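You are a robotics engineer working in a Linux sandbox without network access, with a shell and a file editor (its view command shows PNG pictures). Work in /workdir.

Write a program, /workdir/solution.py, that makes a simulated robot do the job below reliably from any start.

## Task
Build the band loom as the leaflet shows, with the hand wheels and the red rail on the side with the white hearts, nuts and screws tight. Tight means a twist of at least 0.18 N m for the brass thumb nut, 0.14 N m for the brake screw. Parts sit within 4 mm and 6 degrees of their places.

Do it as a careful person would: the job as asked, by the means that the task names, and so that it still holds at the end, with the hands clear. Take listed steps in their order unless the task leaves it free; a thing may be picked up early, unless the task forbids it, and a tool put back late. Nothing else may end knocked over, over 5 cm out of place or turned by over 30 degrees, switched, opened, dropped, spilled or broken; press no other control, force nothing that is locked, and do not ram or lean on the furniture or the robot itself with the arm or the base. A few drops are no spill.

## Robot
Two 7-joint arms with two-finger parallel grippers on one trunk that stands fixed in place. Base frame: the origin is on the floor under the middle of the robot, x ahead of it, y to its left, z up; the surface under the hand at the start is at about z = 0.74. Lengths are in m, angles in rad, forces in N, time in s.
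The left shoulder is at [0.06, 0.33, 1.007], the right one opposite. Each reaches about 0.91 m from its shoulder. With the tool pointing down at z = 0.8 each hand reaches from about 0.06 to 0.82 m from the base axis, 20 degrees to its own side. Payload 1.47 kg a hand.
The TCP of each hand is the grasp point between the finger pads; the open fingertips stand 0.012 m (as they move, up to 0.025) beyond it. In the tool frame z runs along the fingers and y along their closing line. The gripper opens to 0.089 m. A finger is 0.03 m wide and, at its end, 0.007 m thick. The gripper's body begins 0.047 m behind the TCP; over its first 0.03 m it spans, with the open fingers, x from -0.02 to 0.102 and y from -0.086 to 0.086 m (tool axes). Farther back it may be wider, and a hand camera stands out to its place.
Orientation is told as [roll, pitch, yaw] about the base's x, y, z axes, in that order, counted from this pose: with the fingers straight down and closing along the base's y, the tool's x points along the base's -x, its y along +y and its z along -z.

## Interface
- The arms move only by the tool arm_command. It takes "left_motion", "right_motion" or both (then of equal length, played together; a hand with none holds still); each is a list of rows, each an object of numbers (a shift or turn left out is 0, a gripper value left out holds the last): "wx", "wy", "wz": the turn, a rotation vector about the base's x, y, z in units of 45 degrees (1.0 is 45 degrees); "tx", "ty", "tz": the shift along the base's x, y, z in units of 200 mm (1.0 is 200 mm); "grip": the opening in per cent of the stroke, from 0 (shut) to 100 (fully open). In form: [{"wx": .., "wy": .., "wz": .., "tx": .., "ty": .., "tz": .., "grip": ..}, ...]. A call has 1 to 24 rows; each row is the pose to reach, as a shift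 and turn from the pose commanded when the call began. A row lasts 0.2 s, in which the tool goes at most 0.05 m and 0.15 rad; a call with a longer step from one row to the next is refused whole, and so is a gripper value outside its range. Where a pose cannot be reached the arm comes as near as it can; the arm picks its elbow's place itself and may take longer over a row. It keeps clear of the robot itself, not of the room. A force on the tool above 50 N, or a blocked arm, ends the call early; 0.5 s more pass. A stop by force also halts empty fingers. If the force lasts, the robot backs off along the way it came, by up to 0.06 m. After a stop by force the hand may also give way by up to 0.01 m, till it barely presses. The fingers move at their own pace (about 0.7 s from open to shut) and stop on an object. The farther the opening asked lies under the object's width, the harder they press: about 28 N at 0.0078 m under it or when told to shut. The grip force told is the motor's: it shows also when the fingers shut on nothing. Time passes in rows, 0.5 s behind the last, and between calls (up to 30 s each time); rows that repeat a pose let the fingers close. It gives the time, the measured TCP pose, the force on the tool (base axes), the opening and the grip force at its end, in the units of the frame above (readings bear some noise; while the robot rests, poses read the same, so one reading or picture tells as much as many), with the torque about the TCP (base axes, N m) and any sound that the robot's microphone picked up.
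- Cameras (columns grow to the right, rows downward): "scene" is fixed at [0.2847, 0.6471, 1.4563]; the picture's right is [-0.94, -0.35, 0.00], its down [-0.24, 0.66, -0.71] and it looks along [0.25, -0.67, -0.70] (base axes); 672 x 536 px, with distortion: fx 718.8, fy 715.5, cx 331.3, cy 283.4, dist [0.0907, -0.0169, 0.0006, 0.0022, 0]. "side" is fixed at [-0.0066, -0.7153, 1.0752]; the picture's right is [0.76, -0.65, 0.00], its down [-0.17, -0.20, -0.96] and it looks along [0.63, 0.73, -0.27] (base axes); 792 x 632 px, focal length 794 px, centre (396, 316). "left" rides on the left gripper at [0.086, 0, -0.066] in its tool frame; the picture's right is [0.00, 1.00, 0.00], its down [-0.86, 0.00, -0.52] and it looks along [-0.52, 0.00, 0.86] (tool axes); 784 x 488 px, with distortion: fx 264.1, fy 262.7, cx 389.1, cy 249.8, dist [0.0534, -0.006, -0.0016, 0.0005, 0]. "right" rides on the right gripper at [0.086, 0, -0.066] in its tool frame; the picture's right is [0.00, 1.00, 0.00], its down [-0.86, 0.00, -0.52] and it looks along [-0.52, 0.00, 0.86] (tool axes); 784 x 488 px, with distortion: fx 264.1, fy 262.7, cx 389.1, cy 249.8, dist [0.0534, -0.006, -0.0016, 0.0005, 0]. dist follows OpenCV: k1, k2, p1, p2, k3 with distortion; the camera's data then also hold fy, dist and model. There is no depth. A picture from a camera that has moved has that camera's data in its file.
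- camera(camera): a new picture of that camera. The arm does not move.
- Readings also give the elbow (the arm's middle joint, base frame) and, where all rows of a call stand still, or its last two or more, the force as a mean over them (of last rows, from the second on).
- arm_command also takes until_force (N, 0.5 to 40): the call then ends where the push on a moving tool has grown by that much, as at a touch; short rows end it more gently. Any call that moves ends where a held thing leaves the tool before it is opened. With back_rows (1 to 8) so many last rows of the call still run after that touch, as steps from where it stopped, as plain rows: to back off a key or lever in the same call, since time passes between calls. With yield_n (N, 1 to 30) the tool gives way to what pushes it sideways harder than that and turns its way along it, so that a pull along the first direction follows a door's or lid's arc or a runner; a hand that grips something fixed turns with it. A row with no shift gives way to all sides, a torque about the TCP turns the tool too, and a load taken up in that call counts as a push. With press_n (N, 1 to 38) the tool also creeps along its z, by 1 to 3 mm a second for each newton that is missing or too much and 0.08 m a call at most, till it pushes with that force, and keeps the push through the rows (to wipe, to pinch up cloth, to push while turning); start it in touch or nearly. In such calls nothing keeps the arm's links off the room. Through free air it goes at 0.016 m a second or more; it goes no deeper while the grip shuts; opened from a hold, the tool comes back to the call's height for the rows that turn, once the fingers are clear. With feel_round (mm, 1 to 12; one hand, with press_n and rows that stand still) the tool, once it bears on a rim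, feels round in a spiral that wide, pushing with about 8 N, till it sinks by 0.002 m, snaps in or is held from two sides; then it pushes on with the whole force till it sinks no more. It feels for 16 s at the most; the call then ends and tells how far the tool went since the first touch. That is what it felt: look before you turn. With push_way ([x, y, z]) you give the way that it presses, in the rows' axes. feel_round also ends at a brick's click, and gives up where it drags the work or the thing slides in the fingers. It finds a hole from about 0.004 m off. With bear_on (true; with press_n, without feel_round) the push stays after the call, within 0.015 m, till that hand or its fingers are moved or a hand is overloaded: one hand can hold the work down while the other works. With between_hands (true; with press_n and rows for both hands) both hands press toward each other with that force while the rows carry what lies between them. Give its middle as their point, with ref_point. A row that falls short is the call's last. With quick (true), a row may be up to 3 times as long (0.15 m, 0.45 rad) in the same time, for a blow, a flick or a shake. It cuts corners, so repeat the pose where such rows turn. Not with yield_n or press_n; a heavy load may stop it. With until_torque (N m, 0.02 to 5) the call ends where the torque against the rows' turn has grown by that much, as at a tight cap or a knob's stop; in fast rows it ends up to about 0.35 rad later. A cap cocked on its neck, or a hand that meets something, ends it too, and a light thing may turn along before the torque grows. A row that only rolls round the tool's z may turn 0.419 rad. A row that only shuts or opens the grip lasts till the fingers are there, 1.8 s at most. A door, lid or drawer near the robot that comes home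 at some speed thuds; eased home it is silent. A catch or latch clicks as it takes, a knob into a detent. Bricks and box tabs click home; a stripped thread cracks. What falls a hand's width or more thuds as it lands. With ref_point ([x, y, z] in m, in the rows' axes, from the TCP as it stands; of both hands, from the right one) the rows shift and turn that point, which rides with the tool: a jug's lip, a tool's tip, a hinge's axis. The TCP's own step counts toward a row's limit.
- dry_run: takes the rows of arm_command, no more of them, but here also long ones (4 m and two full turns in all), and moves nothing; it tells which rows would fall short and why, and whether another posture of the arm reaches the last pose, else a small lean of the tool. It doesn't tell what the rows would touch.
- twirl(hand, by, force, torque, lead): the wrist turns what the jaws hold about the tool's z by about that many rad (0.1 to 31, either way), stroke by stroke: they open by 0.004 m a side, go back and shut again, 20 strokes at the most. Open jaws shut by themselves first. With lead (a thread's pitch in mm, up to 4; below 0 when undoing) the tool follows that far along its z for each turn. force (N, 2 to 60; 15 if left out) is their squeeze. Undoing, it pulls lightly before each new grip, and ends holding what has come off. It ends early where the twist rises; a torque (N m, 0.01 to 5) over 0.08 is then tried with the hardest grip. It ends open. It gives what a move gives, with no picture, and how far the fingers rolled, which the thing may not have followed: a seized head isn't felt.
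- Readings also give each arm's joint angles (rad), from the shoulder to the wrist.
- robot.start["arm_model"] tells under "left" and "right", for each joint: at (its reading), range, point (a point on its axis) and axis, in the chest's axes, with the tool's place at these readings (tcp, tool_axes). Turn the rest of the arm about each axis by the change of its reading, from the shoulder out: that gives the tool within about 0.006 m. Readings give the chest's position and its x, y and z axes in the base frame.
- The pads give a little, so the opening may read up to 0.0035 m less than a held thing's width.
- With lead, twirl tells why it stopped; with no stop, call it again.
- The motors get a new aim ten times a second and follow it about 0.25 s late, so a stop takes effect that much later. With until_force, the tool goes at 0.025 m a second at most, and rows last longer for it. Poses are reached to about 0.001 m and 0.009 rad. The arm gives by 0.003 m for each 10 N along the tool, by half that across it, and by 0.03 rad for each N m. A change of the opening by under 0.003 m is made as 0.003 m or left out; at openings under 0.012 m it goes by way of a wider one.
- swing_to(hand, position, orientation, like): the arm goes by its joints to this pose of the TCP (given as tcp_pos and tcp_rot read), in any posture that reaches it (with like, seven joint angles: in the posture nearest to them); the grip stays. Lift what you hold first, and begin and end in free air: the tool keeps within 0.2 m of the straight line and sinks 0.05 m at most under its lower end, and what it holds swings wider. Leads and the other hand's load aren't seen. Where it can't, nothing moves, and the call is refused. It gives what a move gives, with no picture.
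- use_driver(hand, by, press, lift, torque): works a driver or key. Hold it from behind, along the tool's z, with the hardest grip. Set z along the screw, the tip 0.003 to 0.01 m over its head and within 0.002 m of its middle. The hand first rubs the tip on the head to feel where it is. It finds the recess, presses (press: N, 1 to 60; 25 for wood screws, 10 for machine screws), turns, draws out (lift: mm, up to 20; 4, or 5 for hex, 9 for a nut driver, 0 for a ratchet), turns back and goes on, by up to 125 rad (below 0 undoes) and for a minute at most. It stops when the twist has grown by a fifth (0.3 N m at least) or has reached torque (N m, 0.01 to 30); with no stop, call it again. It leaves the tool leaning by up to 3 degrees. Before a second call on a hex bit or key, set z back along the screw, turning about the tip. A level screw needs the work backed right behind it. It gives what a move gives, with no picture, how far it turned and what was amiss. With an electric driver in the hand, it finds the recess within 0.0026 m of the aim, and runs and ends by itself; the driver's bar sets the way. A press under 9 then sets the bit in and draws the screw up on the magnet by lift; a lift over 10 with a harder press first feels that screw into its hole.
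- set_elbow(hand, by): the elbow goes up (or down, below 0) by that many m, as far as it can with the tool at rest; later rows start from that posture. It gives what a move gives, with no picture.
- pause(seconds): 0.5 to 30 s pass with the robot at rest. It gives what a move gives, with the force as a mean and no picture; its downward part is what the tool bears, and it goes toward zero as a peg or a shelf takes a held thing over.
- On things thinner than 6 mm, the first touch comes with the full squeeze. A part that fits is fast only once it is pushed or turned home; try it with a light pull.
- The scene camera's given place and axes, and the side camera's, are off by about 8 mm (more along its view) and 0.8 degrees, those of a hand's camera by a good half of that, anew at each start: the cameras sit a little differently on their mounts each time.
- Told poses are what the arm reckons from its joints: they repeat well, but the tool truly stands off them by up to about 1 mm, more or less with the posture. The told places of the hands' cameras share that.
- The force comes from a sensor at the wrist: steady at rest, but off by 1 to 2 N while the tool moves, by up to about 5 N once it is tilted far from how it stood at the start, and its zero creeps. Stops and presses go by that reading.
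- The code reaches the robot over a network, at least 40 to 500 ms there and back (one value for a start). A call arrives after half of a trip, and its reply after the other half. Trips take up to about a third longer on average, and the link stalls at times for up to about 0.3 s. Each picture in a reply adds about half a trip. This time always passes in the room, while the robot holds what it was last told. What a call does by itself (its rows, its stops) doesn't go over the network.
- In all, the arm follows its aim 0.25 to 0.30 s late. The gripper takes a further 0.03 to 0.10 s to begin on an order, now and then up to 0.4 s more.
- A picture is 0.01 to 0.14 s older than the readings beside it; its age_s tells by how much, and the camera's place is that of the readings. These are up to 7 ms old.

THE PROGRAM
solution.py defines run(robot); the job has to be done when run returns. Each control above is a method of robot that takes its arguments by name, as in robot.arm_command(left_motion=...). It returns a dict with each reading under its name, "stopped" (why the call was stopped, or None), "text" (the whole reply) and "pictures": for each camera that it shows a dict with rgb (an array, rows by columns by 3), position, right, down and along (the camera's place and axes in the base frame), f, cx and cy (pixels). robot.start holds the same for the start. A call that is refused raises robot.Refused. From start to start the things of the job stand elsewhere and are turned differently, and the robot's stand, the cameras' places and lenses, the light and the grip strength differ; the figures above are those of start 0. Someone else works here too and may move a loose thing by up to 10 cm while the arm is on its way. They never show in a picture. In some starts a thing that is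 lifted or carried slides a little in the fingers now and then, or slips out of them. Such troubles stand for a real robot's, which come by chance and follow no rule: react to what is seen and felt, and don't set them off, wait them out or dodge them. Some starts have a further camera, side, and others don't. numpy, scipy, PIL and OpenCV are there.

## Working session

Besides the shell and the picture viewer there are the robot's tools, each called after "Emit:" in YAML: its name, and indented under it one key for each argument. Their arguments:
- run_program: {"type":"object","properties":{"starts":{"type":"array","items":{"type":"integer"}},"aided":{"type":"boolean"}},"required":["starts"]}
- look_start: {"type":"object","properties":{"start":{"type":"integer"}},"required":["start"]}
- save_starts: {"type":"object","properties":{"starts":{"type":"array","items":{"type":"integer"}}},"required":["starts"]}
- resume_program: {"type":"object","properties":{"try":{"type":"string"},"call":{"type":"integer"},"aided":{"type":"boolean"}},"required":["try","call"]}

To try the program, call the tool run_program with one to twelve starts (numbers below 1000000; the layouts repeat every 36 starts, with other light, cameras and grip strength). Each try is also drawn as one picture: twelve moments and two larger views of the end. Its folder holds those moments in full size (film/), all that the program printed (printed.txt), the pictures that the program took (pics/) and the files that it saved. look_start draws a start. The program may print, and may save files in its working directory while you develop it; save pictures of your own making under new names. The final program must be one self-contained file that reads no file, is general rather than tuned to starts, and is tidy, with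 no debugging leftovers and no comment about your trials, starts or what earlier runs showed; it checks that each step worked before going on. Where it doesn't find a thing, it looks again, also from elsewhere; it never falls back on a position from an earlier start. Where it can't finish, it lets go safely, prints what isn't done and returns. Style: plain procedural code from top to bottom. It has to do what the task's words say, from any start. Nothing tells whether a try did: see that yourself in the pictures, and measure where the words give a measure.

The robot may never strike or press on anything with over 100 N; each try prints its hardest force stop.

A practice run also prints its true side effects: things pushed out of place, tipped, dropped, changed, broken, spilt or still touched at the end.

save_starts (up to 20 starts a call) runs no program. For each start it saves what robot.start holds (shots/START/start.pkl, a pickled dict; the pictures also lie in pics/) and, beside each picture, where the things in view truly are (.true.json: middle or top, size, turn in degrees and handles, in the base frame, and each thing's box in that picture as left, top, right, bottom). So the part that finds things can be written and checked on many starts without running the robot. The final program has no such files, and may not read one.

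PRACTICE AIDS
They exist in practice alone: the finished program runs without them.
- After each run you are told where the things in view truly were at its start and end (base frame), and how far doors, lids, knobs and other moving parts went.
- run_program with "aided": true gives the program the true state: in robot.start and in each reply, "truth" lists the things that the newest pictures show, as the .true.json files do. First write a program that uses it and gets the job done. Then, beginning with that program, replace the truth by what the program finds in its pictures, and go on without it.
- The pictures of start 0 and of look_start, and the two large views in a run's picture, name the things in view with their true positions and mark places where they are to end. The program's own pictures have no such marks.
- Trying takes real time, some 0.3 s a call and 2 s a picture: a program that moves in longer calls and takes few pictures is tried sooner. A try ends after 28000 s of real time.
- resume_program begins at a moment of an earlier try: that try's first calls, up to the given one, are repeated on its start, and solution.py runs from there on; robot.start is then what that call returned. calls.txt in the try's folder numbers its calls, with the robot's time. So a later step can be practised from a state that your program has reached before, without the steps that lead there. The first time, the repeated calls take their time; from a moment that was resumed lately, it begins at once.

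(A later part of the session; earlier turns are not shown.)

```bash
cd /workdir; ls; wc -l src/*.py dev/*.py; cat src/a_head.py
```

```text
dev
pics
runs
shots
solution.py
src
start0
   149 src/a_head.py
   173 src/b_model.py
   213 src/c_arm.py
   168 src/d_see.py
   272 src/e_find.py
   137 src/f_survey.py
   159 src/g_plan.py
   107 src/h_handle.py
    18 src/i_task.py
    34 dev/c1.py
    15 dev/col.py
    29 dev/dims.py
     9 dev/ed.py
    32 dev/ev.py
    77 dev/ex.py
    50 dev/lib.py
     4 dev/m1.py
    17 dev/m2.py
     9 dev/m3.py
     6 dev/m4.py
    11 dev/m5.py
    12 dev/m6.py
    79 dev/meas.py
    18 dev/p1.py
    20 dev/p2.py
    36 dev/rec.py
     9 dev/t1.py
    30 dev/t10.py
    23 dev/t11.py
    19 dev/t2.py
    24 dev/t3.py
    22 dev/t4.py
    13 dev/t5.py
    18 dev/t6.py
    15 dev/t7.py
    11 dev/t8.py
    19 dev/t9.py
     7 dev/truth.py
     7 dev/v1.py
    13 dev/v2.py
    15 dev/v3.py
    10 dev/v4.py
    12 dev/viz.py
  2121 total
"""Builds the band loom of the leaflet with two arms and their hand cameras.

Every thing is a small solid model.  The models are found in the pictures by their colours and edges,
and the same models serve to plan grips and paths that touch nothing.  Poses are 4 x 4 matrices.
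"""
import itertools

import cv2
import numpy as np
from scipy.spatial.transform import Rotation

MM = 0.001
X, Y, Z = np.eye(3)
HANDS = ("left", "right")
TABLE_Z, MAT_Z, BASE_Z = 0.740, 0.748, 0.770
FULL_GAP, PLAY, APPROACH, HOVER = 0.089, 0.014, 0.06, 0.012
SURE, LIKELY = 0.55, 0.42
TOOL_AT_ZERO = np.diag([-1.0, 1.0, -1.0])
CAMERA_AT = np.array([0.0865, 0.0, -0.0657])
CAMERA_AXES = np.array([[0.0, -0.8559, -0.5171], [1.0, 0.0, 0.0], [0.0, -0.5171, 0.8559]])

# Solids in mm: boxes (x0, x1, y0, y1, z0, z1) and drums along z (radius, z0, z1, x, y).
# Marks on their faces: rings (radius, z, x, y) and pits (x0, x1, y0, y1, z).
# rests: the thing's own directions that may point up as it lies.  flip: a half turn about this axis changes nothing.
RAIL_BOXES = [(-127.7, 127.7, -9, 9, -2.7, 9), (-115.5, -104.5, -9, 9, -9, -2.7), (104.5, 115.5, -9, 9, -9, -2.7)]
RAIL_RINGS = [(3.7, 9, 0, 0), (3.7, -2.7, 0, 0)]
BEAM_DRUMS = [(19.8, -90.5, -82, 0, 0), (6, -82, 79, 0, 0), (15, -56, 56, 0, 0)]
SHAPES = {
    "base": dict(
        colour="blue", rests=[Z], flip=Z, boxes=[(-90, 90, -150, 150, -22, 0)],
        drums=[(3, 0, 90, -68, 0), (3, 0, 90, 68, 0)],
        pits=[(x - 9.4, x + 9.4, y - 16.4, y + 16.4, 0) for x in (-68, 68) for y in (-110, 110)]
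        + [(x - 18.4, x + 18.4, -16.4, 16.4, 0) for x in (-59, 59)]),
    "mat": dict(colour="green", rests=[Z], flip=Z, boxes=[(-180, 180, -425, 425, -8, 0)]),
    "leaflet": dict(colour="white", rests=[0.866 * Z - 0.5 * X], boxes=[(-1, 1, -210.5, 210.5, -12, 290)]),
    "cradle": dict(colour="wood", rests=[Z], flip=Z, boxes=[(x - 9, x + 9, *rest) for x in (-68, 68) for rest in (
        (-16, 16, -18, -2), (-16, -6.3, -2, 17.7), (6.3, 16, -2, 17.7))]),
    "heddle stand": dict(colour="wood", rests=[Z], flip=Z, boxes=[(-14, 14, -58, 58, -9, 10)]),
    "screw block": dict(colour="wood", rests=[Z], flip=Z, boxes=[(-50, 50, -15, 15, -12, 12)],
                        rings=[(3.8, 12, -30, 0), (3.8, 12, 30, 0)]),
    "notched post": dict(colour="wood", rests=[Z, -Z, X, Y], flip=Z, boxes=[
        (-16, 16, -9, 9, -34, 14), (-16, -6.6, -9, 9, 14, 34), (6.6, 16, -9, 9, 14, 34)]),
    "grooved post": dict(colour="wood", rests=[Z, X, Y, -Y], flip=Y, rings=[(4, -34, 0, 9), (4, 34, 0, 9)], boxes=[
        (-16, 16, -10, 18, -34, 34), (-16, -3.7, -18, -10, -34, 34), (3.7, 16, -18, -10, -34, 34)]),
    "warp beam": dict(colour="striped", rests=[X], drums=BEAM_DRUMS + [(20, -44, 44, 0, 0)],
                      rings=[(20, z, 0, 0) for z in range(-28, 29, 8)]),
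    "cloth beam": dict(colour="cream", rests=[X], drums=BEAM_DRUMS + [(15.4, -44, 44, 0, 0)]),
    "red rail": dict(colour="red", rests=[Z, -Z, Y], flip=Z, boxes=RAIL_BOXES,
                     rings=RAIL_RINGS + [(2.8, z, x, 0) for x in (-110, 110) for z in (-9, 9)]),
    "blue rail": dict(colour="blue", rests=[Z, -Z, Y], flip=Z, boxes=RAIL_BOXES, rings=RAIL_RINGS),
    "washer": dict(colour="brown", rests=[Z, X], flip=X, drums=[(11.6, -3.8, 3.8, 0, 0)],
                   rings=[(3.7, -3.8, 0, 0), (3.7, 3.8, 0, 0)]),
    "nut": dict(colour="brass", rests=[Z, -Z, X], drums=[(12.8, -3, 7, 0, 0), (7, -7, -3, 0, 0)],
                rings=[(3.3, -7, 0, 0), (3.3, 7, 0, 0)]),
    "screw": dict(colour="black", rests=[X, -Z, 0.914 * X + 0.407 * Z],
                  drums=[(12.6, 6.5, 15.5, 0, 0), (2.8, -15.5, 6.5, 0, 0)]),
    "heddle": dict(colour="orange", rests=[Z, X], flip=Z,
                   boxes=[(-2.8, 2.8, -48, 48, -45, 29), (-5.8, 5.8, -33, 33, 29, 44.5)]),
}

# Grips in mm: the closing axis, the width there, the points to grip and how far the fingertips may reach past them.
POST_POINTS = [(0, 0, -21), (0, 0, 0), (0, 0, 21)]
RAIL_GRIPS = [(Y, 18, [(0, 0, 3), (-45, 0, 3), (45, 0, 3)], (8, 3.5, 0, -4)), (Z, 11.7, [(0, 0, 3.15)], (6, 0, -4))]
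GRIPS = {
    "notched post": [(Y, 18, POST_POINTS, (11, 3, -5)), (X, 32, POST_POINTS, (11, 3, -5))],
    "grooved post": [(X, 32, POST_POINTS, (11, 3)), (Y, 36, POST_POINTS, (11, 3))],
    "warp beam": [(Y, 40, [(0, 0, -8)], (12, 7))],
    "cloth beam": [(Y, 30.8, [(0, 0, -8)], (12, 7))],
    "red rail": RAIL_GRIPS,
    "blue rail": RAIL_GRIPS,
    "washer": [(Y, 23.2, [(0, 0, 0)], (8, 2, 0.5, -1.5, -3.5)), (Z, 7.6, [(0, 0, 0)], (6, 0))],
    "nut": [(Y, 25.6, [(0, 0, 2)], (6, 3.5, 1.5, -1, -3)), (Z, 14, [(0, 0, 0)], (7, 0))],
    "screw": [(Y, 25.2, [(0, 0, 11)], (8, 5, 3, 1.5, 0))],
    "heddle": [(X, 11.6, [(0, 0, 37)], (6,)), (Y, 66, [(0, 0, 37)], (6, 2, -2, -7))],
}

# Hue in degrees, saturation and brightness as shares of the most, each from and to.
COLOURS = {
    "blue": (190, 245, 0.2, 1, 0.08, 1), "green": (95, 180, 0.12, 1, 0.08, 1), "red": (-25, 16, 0.3, 1, 0.12, 1),
    "wood": (18, 62, 0.15, 0.85, 0.15, 1), "orange": (14, 45, 0.35, 1, 0.12, 1), "brown": (0, 33, 0.15, 0.9, 0.12, 1),
    "brass": (30, 85, 0.18, 1, 0.12, 1), "cream": (15, 75, 0.03, 0.75, 0.2, 1), "black": (0, 360, 0, 0.6, 0, 0.4),
    "white": (0, 360, 0, 0.3, 0.4, 1), "striped": (180, 430, 0, 1, 0.15, 1),
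}

S = {}


class Trouble(Exception):
    """A step did not go as planned."""


class Blocked(Trouble):
    """The hand can't get to a pose."""


# ---------------------------------------------------------------- poses

def turn(axis, degrees):
    """Rotation matrices about an axis, for one angle or many."""
    return Rotation.from_rotvec(np.multiply.outer(np.radians(degrees), axis)).as_matrix()


def rotvec(R):
    return Rotation.from_matrix(R).as_rotvec()


def pose(p=(0, 0, 0), R=np.eye(3)):
    p, R = np.asarray(p, float), np.asarray(R, float)
    T = np.zeros(np.broadcast_shapes(p.shape[:-1], R.shape[:-2]) + (4, 4))
    T[..., :3, :3], T[..., :3, 3], T[..., 3, 3] = R, p, 1
    return T


def inverse(T):
    R = np.swapaxes(T[..., :3, :3], -1, -2)
    return pose(-np.einsum("...ij,...j->...i", R, T[..., :3, 3]), R)


def shifted(T, shift):
    return pose(T[..., :3, 3] + shift, T[..., :3, :3])


def nudged(T, step):
    """The pose shifted by step[:3] and turned about its own origin by step[3:], in base axes."""
    return pose(T[:3, 3] + step[:3], Rotation.from_rotvec(step[3:]).as_matrix() @ T[:3, :3])


def step_between(A, B):
    return np.r_[B[:3, 3] - A[:3, 3], rotvec(B[:3, :3] @ A[:3, :3].T)]


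def apply(T, points):
    return np.asarray(points) @ T[:3, :3].T + T[:3, 3]


def length(v):
    return np.sqrt(np.einsum("...i,...i", v, v))


def unit(v):
    return v / np.maximum(length(v), 1e-9)[..., None]


def turn_onto(a, b):
    """The shortest turn that takes one direction to another."""
    axis = np.cross(a, b)
    if length(axis) < 1e-6:
        axis = np.cross(a, np.eye(3)[np.argmin(np.abs(a))])
    return turn(unit(axis), np.degrees(np.arccos(np.clip(unit(a) @ unit(b), -1, 1))))
```

```bash
cd /workdir; cat src/b_model.py src/c_arm.py
```

```text
# ---------------------------------------------------------------- solid models

def inside(model, points):
    """Which points lie in the model's solids."""
    p = points[:, None]
    hit = ((p > model["boxes"][:, 0]) & (p < model["boxes"][:, 1])).all(2).any(1)
    r, z0, z1, x, y = model["drums"].T
    return hit | ((np.hypot(p[..., 0] - x, p[..., 1] - y) < r) & (p[..., 2] > z0) & (p[..., 2] < z1)).any(1)


def blocked(model, points, eye, margin):
    """Which sight lines from the points to the eye pass through the model, grown by the margin."""
    p, d = points[:, None], (eye - points)[:, None] + 1e-9
    a, b = (model["boxes"][:, 0] - margin - p) / d, (model["boxes"][:, 1] + margin - p) / d
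    hit = (np.maximum(np.minimum(a, b).max(2), 0) < np.minimum(np.maximum(a, b).min(2), 1)).any(1)
    if len(model["drums"]):
        r, z0, z1, x, y = model["drums"].T
        px, py, flat = p[..., 0] - x, p[..., 1] - y, d[..., 0] ** 2 + d[..., 1] ** 2
        middle = -(px * d[..., 0] + py * d[..., 1]) / flat
        half = np.sqrt(np.maximum(middle ** 2 - (px * px + py * py - (r + margin) ** 2) / flat, 0))
        a, b = (z0 - margin - p[..., 2]) / d[..., 2], (z1 + margin - p[..., 2]) / d[..., 2]
        enter = np.maximum(np.maximum(np.minimum(a, b), middle - half), 0)
        hit |= (enter < np.minimum(np.minimum(np.maximum(a, b), middle + half), 1)).any(1)
    return hit


def line_samples(a, b, spacing):
    """Rows of point and tangent along a line."""
    n = max(int(round(length(b - a) / spacing)), 1)
    return np.c_[a + (b - a) * (np.arange(n)[:, None] + 0.5) / n, np.tile(unit(b - a), (n, 1))]


def ring_samples(r, z, x, y, spacing):
    n = max(int(2 * np.pi * r / spacing), 10)
    a = np.arange(n) * 2 * np.pi / n
    return np.c_[x + r * np.cos(a), y + r * np.sin(a), np.full(n, z), -np.sin(a), np.cos(a), np.zeros(n)]


def solid(boxes=(), drums=()):
    """Boxes and drums in mm as a model, with a box round each drum for the clearance tests."""
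    boxes = np.array(boxes, float).reshape(-1, 3, 2).transpose(0, 2, 1) * MM
    drums = np.array(drums, float).reshape(-1, 5) * MM
    hulls = np.array(list(boxes) + [[[x - r, y - r, z0], [x + r, y + r, z1]] for r, z0, z1, x, y in drums])
    return dict(boxes=boxes, drums=drums, hulls=hulls)


def make_model(shape):
    """The solids of a shape, points on its edges and points in its body."""
    model = solid(shape.get("boxes", ()), shape.get("drums", ()))
    low, high = model["hulls"][:, 0].min(0), model["hulls"][:, 1].max(0)
    size = length(high - low)
    spacing = np.clip(size / 22, 2.5 * MM, 7 * MM)
    edges = [ring_samples(r, z, x, y, spacing) for r, z0, z1, x, y in model["drums"] for z in (z0, z1)]
    for box in model["boxes"]:
        for axis, i, j in itertools.product(range(3), (0, 1), (0, 1)):
            ends = np.tile(box[np.roll([0, i, j], axis), range(3)], (2, 1))
            ends[:, axis] = box[:, axis]
            edges.append(line_samples(*ends, spacing))
    edges = np.vstack(edges)
    level = np.abs(edges[:, 5:]) < 0.5
    u = np.where(level, Z, X)
    v = np.cross(edges[:, 3:], u)
    filled = sum(inside(model, edges[:, :3] + 0.2 * MM * (a * u + b * v)) for a in (-1, 1) for b in (-1, 1))
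    edges = [edges[filled % 2 == 1]]
    edges += [ring_samples(*np.array(ring) * MM, spacing) for ring in shape.get("rings", ())]
    for x0, x1, y0, y1, z in shape.get("pits", ()):
        corners = np.array([(x0, y0, z), (x1, y0, z), (x1, y1, z), (x0, y1, z)]) * MM
        edges += [line_samples(corners[k - 1], corners[k], 4 * MM) for k in range(4)]
    body = low + (high - low) * np.random.default_rng(0).uniform(0.06, 0.94, (600, 3))
    flips = np.array([np.eye(3)] + ([turn(shape["flip"], 180)] if "flip" in shape else []))
    return dict(model, edges=np.vstack(edges), body=body[inside(model, body)][:60], size=size, spacing=spacing,
                low=low, high=high, radius=length(np.maximum(-low, high)), round=not len(model["boxes"]), flips=flips,
                colour=shape["colour"], rests=np.array(shape.get("rests", [Z])))


def angles_to(model, R, others):
    """The angles in degrees from an orientation to others, not counting turns that change nothing."""
    between = np.swapaxes(others @ model["flips"][:, None], -1, -2) @ R
    cosine = between[..., 2, 2] if model["round"] else (np.trace(between, axis1=-2, axis2=-1) - 1) / 2
    return np.degrees(np.arccos(np.clip(cosine.max(0), -1, 1)))


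def distinct(model, R, degrees):
    """The numbers of the orientations that differ from all earlier ones."""
    left, kept = np.arange(len(R)), []
    while len(left):
        kept.append(left[0])
        left = left[angles_to(model, R[left[0]], R[left]) > degrees]
    return kept


def visible_edges(model, eye):
    """The edge and outline points that show from an eye given in the model's frame."""
    edges = [model["edges"]]
    for r, z0, z1, x, y in model["drums"]:
        away = np.hypot(eye[0] - x, eye[1] - y)
        if away > 1.5 * r:
            for a in np.arctan2(eye[1] - y, eye[0] - x) + np.array([-1, 1]) * np.arccos(r / away):
                foot = np.array([x + r * np.cos(a), y + r * np.sin(a), z0])
                edges.append(line_samples(foot, foot + Z * (z1 - z0), model["spacing"]))
    edges = np.vstack(edges)
    return edges[~blocked(model, edges[:, :3], eye, -0.1 * MM)]


def outline_table(model):
    """For 12 x 24 viewing directions, 36 of the edge points that show."""
    if "table" not in model:
        ways = [turn(Z, 15 * j - 172.5) @ turn(Y, 15 * i + 7.5) @ Z for i in range(12) for j in range(24)]
        rows = [visible_edges(model, (0.3 + model["size"]) * way) for way in ways]
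        model["table"] = np.array([e[np.linspace(0, len(e) - 1, 36).astype(int)] for e in rows], np.float32)
    return model["table"]


def lowest(model, R):
    """How far the model reaches below its origin, for one orientation or many."""
    up = R[..., 2, :][..., None, :]
    middle, half = model["boxes"].mean(1), np.diff(model["boxes"], axis=1)[:, 0] / 2
    r, z0, z1, x, y = model["drums"].T
    boxes = (np.abs(up) * half - up * middle).sum(-1)
    drums = (r * np.hypot(up[..., 0], up[..., 1]) - np.minimum(up[..., 2] * z0, up[..., 2] * z1)
             - up[..., 0] * x - up[..., 1] * y)
    return np.concatenate([boxes, drums], -1).max(-1)


def tip_reach(gap):
    """How far the fingertips stand beyond the TCP at an opening."""
    return np.sqrt(0.055 ** 2 - (0.0355 - (FULL_GAP - gap) / 2) ** 2) - 0.030


def finger_boxes(gap):
    """The fingers (four boxes) and their links in the tool frame, in mm."""
    g, e = gap / 2 / MM, tip_reach(gap) / MM
    side = [(15, g, g + 7, e - 12, e), (16, g, g + 16, e - 42, e - 9), (15, g, g + 28, e - 60, e - 40),
            (13, 20, g + 52, -90, e - 56)]
    return [(-x, x, *sorted((s * y0, s * y1)), z0, z1) for x, y0, y1, z0, z1 in side for s in (-1, 1)]


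def finger_model(gap):
    return solid(finger_boxes(gap))


def hand_model(gap):
    """Fingers, body, camera and wrist in the tool frame."""
    return solid(finger_boxes(gap) + [(-31, 31, -55, 55, -160, -47), (68, 112, -16, 16, -100, -52),
                                      (30, 80, -8, 8, -130, -80), (-58, -30, -17, 17, -123, -77),
                                      (-45, 45, -50, 50, -300, -150)])


def placed_boxes(model, T):
    """Frames and half sizes of a model's boxes at one pose or many."""
    frames = T[..., None, :, :] @ pose(model["hulls"].mean(1))
    return frames, np.broadcast_to(np.diff(model["hulls"], axis=1)[:, 0] / 2, frames.shape[:-2] + (3,))


def gaps(boxes, others, far=0.03):
    """The free distance from each of the boxes to the nearest of the others, up to far."""
    frames, halves = boxes[0].reshape(-1, 4, 4), boxes[1].reshape(-1, 3)
    result, middles, radii = np.full(len(frames), far), frames[:, :3, 3].copy(), length(halves)
    for frame, half in zip(*others):
        t = (middles - frame[:3, 3]) @ frame[:3, :3]
        near = np.flatnonzero(length(np.maximum(np.abs(t) - half, 0)) - radii < result)
        if not len(near):
            continue
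        axes = np.swapaxes(frames[near, :3, :3], 1, 2) @ frame[:3, :3]
        crossed = np.cross(axes[:, :, None], np.eye(3)).reshape(-1, 9, 3)
        ways = np.concatenate([axes, np.broadcast_to(np.eye(3), axes.shape), crossed], 1)
        apart = (np.abs(ways @ t[near, :, None]) - np.abs(ways @ np.swapaxes(axes, 1, 2)) @ halves[near, :, None]
                 )[..., 0] - np.abs(ways) @ half
        apart = np.where(length(ways) > 0.05, apart / np.maximum(length(ways), 0.05), -1)
        result[near] = np.minimum(result[near], apart.max(1))
    return result.reshape(boxes[0].shape[:-2])


# ---------------------------------------------------------------- the arms

def arm_poses(hand, joints):
    """Tool poses, joint places and joint axes for rows of joint angles."""
    arm = S["arms"][hand]
    R, t = np.tile(np.eye(3), (len(joints), 1, 1)), np.tile(S["chest"], (len(joints), 1))
    places, axes = [], []
    for axis, point, angle in zip(unit(np.array(arm["axis"])), np.array(arm["point"]), (joints - arm["at"]).T):
        places.append(R @ point + t)
        axes.append(R @ axis)
        K = np.cross(np.eye(3), axis)
        R = R @ (np.eye(3) + np.sin(angle)[:, None, None] * K + (1 - np.cos(angle))[:, None, None] * K @ K)
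        t = places[-1] - R @ point
    return pose(R @ arm["tcp"] + t, R @ np.array(arm["tool_axes"]).T), np.stack(places, 1), np.stack(axes, 1)


def shoulder(hand):
    return S["chest"] + S["arms"][hand]["point"][0]


def solve_arm(hand, T):
    """Elbow-up joint angles that come nearest to each tool pose, and by how much they miss it."""
    sense = np.sign(S["arms"][hand]["axis"][0][2])
    wrist = T[:, :3, 3] - 0.15 * T[:, :3, 2] - shoulder(hand)
    bearing = np.arctan2(wrist[:, 1], wrist[:, 0])
    joints = np.tile([0, 0.2, 0, 1.8, 0, 1.2, 0], (len(T), 1))
    joints[:, 0] = sense * bearing
    joints[:, 6] = sense * (bearing - np.arctan2(-T[:, 0, 1], T[:, 1, 1]) + np.pi)
    low, high = np.array([[-2.8, -1.2, 0, 0.68, -1.9, 0.25, -9], [2.8, 1.6, 0, 3.0, 1.9, 2.8, 9]])
    for _ in range(14):
        now, places, axes = arm_poses(hand, joints)
        error = np.c_[T[:, :3, 3] - now[:, :3, 3], 0.15 * np.cross(now[:, :3, :3], T[:, :3, :3], axis=1).sum(2)]
        J = np.concatenate([np.cross(axes, now[:, None, :3, 3] - places), 0.3 * axes], 2)
        pull = (J @ error[..., None])[..., 0]
        J[((joints <= low) & (pull <= 0)) | ((joints >= high) & (pull >= 0))] = 0
        step = (J @ np.linalg.solve(np.swapaxes(J, 1, 2) @ J + 2e-4 * np.eye(6), error[..., None]))[..., 0]
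        joints = np.clip(joints + step / np.maximum(np.abs(step).max(1, keepdims=True) / 0.5, 1), low, high)
    joints[:, 6] = (joints[:, 6] + np.pi) % (2 * np.pi) - np.pi
    return joints, length(error) + (np.einsum("nij,nij->n", now[:, :3, :3], T[:, :3, :3]) < 2)


def in_reach(hand, T):
    """Joint angles for tool poses, and which of them are reached with room to spare at the wrist."""
    joints, miss = solve_arm(hand, T)
    return joints, (miss < 1 * MM) & (np.abs(joints[:, 6]) < 2.75)


def forearm_boxes(hand, joints):
    places = arm_poses(hand, joints)[1]
    along = places[:, 4] - places[:, 3]
    side = unit(np.cross(Z, along) + 1e-6)
    frames = pose(places[:, 3] + along / 2, np.stack([unit(along), side, np.cross(unit(along), side)], 2))
    return frames, np.c_[length(along) / 2 + 0.06, np.tile([0.085, 0.065], (len(joints), 1))]


def obstacles(without=()):
    """The boxes of all known things and of the robot's columns."""
    parts = [placed_boxes(S["models"][t["kind"]], t["pose"]) for t in S["things"]
             if t["kind"] != "mat" and t["pose"] is not None and not any(t is w for w in without)]
    parts += [placed_boxes(solid([(-75, 75, -75, 75, -270, 70)]), pose(shoulder(hand))) for hand in HANDS]
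    return np.concatenate([p[0] for p in parts]), np.concatenate([p[1] for p in parts])


def floors():
    parts = [placed_boxes(solid([(-2000, 2000, -2000, 2000, -200, 0)]), pose(TABLE_Z * Z))]
    parts += [placed_boxes(S["models"]["mat"], t["pose"]) for t in every("mat")]
    return np.concatenate([p[0] for p in parts]), np.concatenate([p[1] for p in parts])


def hand_room(T, gap, around, far=0.03):
    """The least free room of the hand at tool poses; the fingers may come closer to things than its body."""
    boxes = placed_boxes(hand_model(gap), T)
    spare = np.where(np.arange(boxes[0].shape[-3]) < 4, 0, 3 * MM)
    to_floor = gaps(boxes, floors(), 0.008) - 2 * spare
    return np.minimum(gaps(boxes, around, far) - spare, np.where(to_floor > 1 * MM, 1, to_floor - 1 * MM)).min(-1)


def every(kind):
    return [t for t in S["things"] if t["kind"] == kind and t["pose"] is not None]


def joint_state(hand):
    """The told tool pose, and how it shifts and turns with each joint."""
    reading = S["reading"]
    T = pose(reading[hand + "_tcp_pos"], Rotation.from_euler("xyz", reading[hand + "_tcp_rot"]).as_matrix() @ TOOL_AT_ZERO)
    _, places, axes = arm_poses(hand, np.array([reading[hand + "_joint angles"]]))
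    return T, np.c_[np.cross(axes[0], T[:3, 3] - places[0]), axes[0]].T


def tool_pose(hand):
    told, levers = joint_state(hand)
    return nudged(told, levers @ S["zero"][hand])


def finger_gap(hand):
    return S["reading"][hand + "_finger_gap"]


def command(control, **arguments):
    """Calls one of the robot's controls and keeps its readings."""
    reply = getattr(S["robot"], control)(**arguments)
    if "left_tcp_pos" in reply:
        S["reading"] = reply
    return reply


def rows_from(start, poses):
    steps = [step_between(start, T) / np.repeat([0.2, np.pi / 4], 3) for T in poses]
    return [dict(zip(("tx", "ty", "tz", "wx", "wy", "wz"), map(float, step))) for step in steps]


def move(hand, goals, gap=None, pace=1.0, rest=0, **options):
    """Moves in straight lines through the goals; tells why the move was stopped, if it was."""
    path, last = [], tool_pose(hand)
    for goal in np.reshape(goals, (-1, 4, 4)):
        step = step_between(last, goal)
        n = int(max(length(step[:3]) / 0.046, length(step[3:]) / 0.14) / pace) + 1
        path += [nudged(last, step * (k + 1) / n) for k in range(n)]
        last = goal
    path += [last] * rest
    for first in range(0, len(path), 20):
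        start, some = tool_pose(hand), path[first:first + 20]
        if first:
            some.insert(0, path[first - 1])
        rows = rows_from(start, some)
        if gap is not None:
            rows = [dict(row, grip=float(np.clip(100 * gap / FULL_GAP, 0, 100))) for row in rows]
        stopped = command("arm_command", **{hand + "_motion": rows}, **options)["stopped"]
        miss = step_between(some[-1], tool_pose(hand))
        if stopped or length(miss[:3]) > 6 * MM or length(miss[3:]) > 0.04:
            return stopped or "fell short"
    return None


def grip(hand, gap):
    move(hand, tool_pose(hand), gap=gap)


def natural_joints(hand):
    """The arm's joint angles with the elbow up, at the pose it has."""
    joints = solve_arm(hand, tool_pose(hand)[None])[0][0]
    joints[6] += 2 * np.pi * np.round((S["reading"][hand + "_joint angles"][6] - joints[6]) / (2 * np.pi))
    return joints


def swing(hand, T):
    """Goes to a pose in free air and takes up the elbow-up posture there."""
    command("swing_to", hand=hand, position=T[:3, 3].tolist(), like=solve_arm(hand, T[None])[0][0].tolist(),
            orientation=Rotation.from_matrix(T[:3, :3] @ TOOL_AT_ZERO).as_euler("xyz").tolist())


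def free_path(hand, goal, gap):
    """The lowest free path to the goal: up, across by the joints, and down."""
    start, held = tool_pose(hand), S["held"][hand]
    around = obstacles()
    first, last = natural_joints(hand), solve_arm(hand, goal[None])[0][0]
    best = (-1, None)
    for height in (0, 0.82, 0.85, 0.88, 0.91, 0.94, 0.97, 1.01, 1.06, 1.12):
        raised = np.array([shifted(T, Z * max(height - T[2, 3], 0)) for T in (start, goal)])
        knots = [first, *solve_arm(hand, raised)[0], last]
        knots[1][6] += 2 * np.pi * np.round((first[6] - knots[1][6]) / (2 * np.pi))
        knots[2][6] += 2 * np.pi * np.round((last[6] - knots[2][6]) / (2 * np.pi))
        legs = [a + (b - a) * np.linspace(0, 1, int(np.abs(b - a).max() / 0.025) + 2)[1:, None]
                for a, b in zip(knots, knots[1:])]
        joints = np.vstack(legs)
        path = arm_poses(hand, joints)[0]
        room = np.minimum(hand_room(path, gap, around), gaps(forearm_boxes(hand, joints), around))
        room = np.minimum(room, gaps(placed_boxes(hand_model(gap), path), floors()).min(1))
        if held:
            boxes = placed_boxes(S["models"][held["kind"]], path @ held["in_hand"])
            room = np.minimum(room, np.minimum(gaps(boxes, around), gaps(boxes, floors())).min(1))
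        from_ends = np.minimum(length(path[:, :2, 3] - start[:2, 3]), length(path[:, :2, 3] - goal[:2, 3]))
        need = np.clip(min(room[0], room[-1]) - 2 * MM + from_ends / 3, -1, 0.018)
        if (room - need).min() > best[0]:
            best = ((room - need).min(), path)
        if best[0] >= 0:
            break
    if best[0] < -8 * MM:
        raise Blocked("no free path")
    kept = [start]
    for T, following in zip(best[1], best[1][1:]):
        step = step_between(kept[-1], following)
        bend = unit(T[:3, 3] - kept[-1][:3, 3]) @ unit(following[:3, 3] - T[:3, 3])
        if length(step[:3]) > 0.045 or length(step[3:]) > 0.135 or (bend < 0.8 and length(step[:3]) > 0.015):
            kept.append(T)
    return np.array(kept[1:] + [goal])


def park_pose(hand):
    side = np.sign(shoulder(hand)[1])
    return pose((0.33, side * 0.52, 1.06), turn(Z, 180 + side * 35) @ TOOL_AT_ZERO)


def travel(hand, goal, gap=None, rest=1):
    """Takes the hand to a pose through free air, with the other hand out of the way."""
    for other in HANDS:
        if other != hand and length(tool_pose(other)[:3, 3] - park_pose(other)[:3, 3]) > 0.02:
            cross(other, park_pose(other), None, 0)
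    cross(hand, goal, gap, rest)


def cross(hand, goal, gap, rest):
    for _ in range(2):
        sag = arm_poses(hand, natural_joints(hand)[None])[1][0, 3, 2] - S["reading"][hand + "_elbow"][2]
        if sag > 0.04:
            command("set_elbow", hand=hand, by=float(sag))
        path = free_path(hand, goal, max(finger_gap(hand), gap or 0))
        stopped = move(hand, path, gap=gap, rest=rest)
        if stopped != "fell short":
            break
    if stopped:
        raise (Blocked if stopped == "fell short" else Trouble)(f"the {hand} hand was stopped on its way: {stopped}")
```

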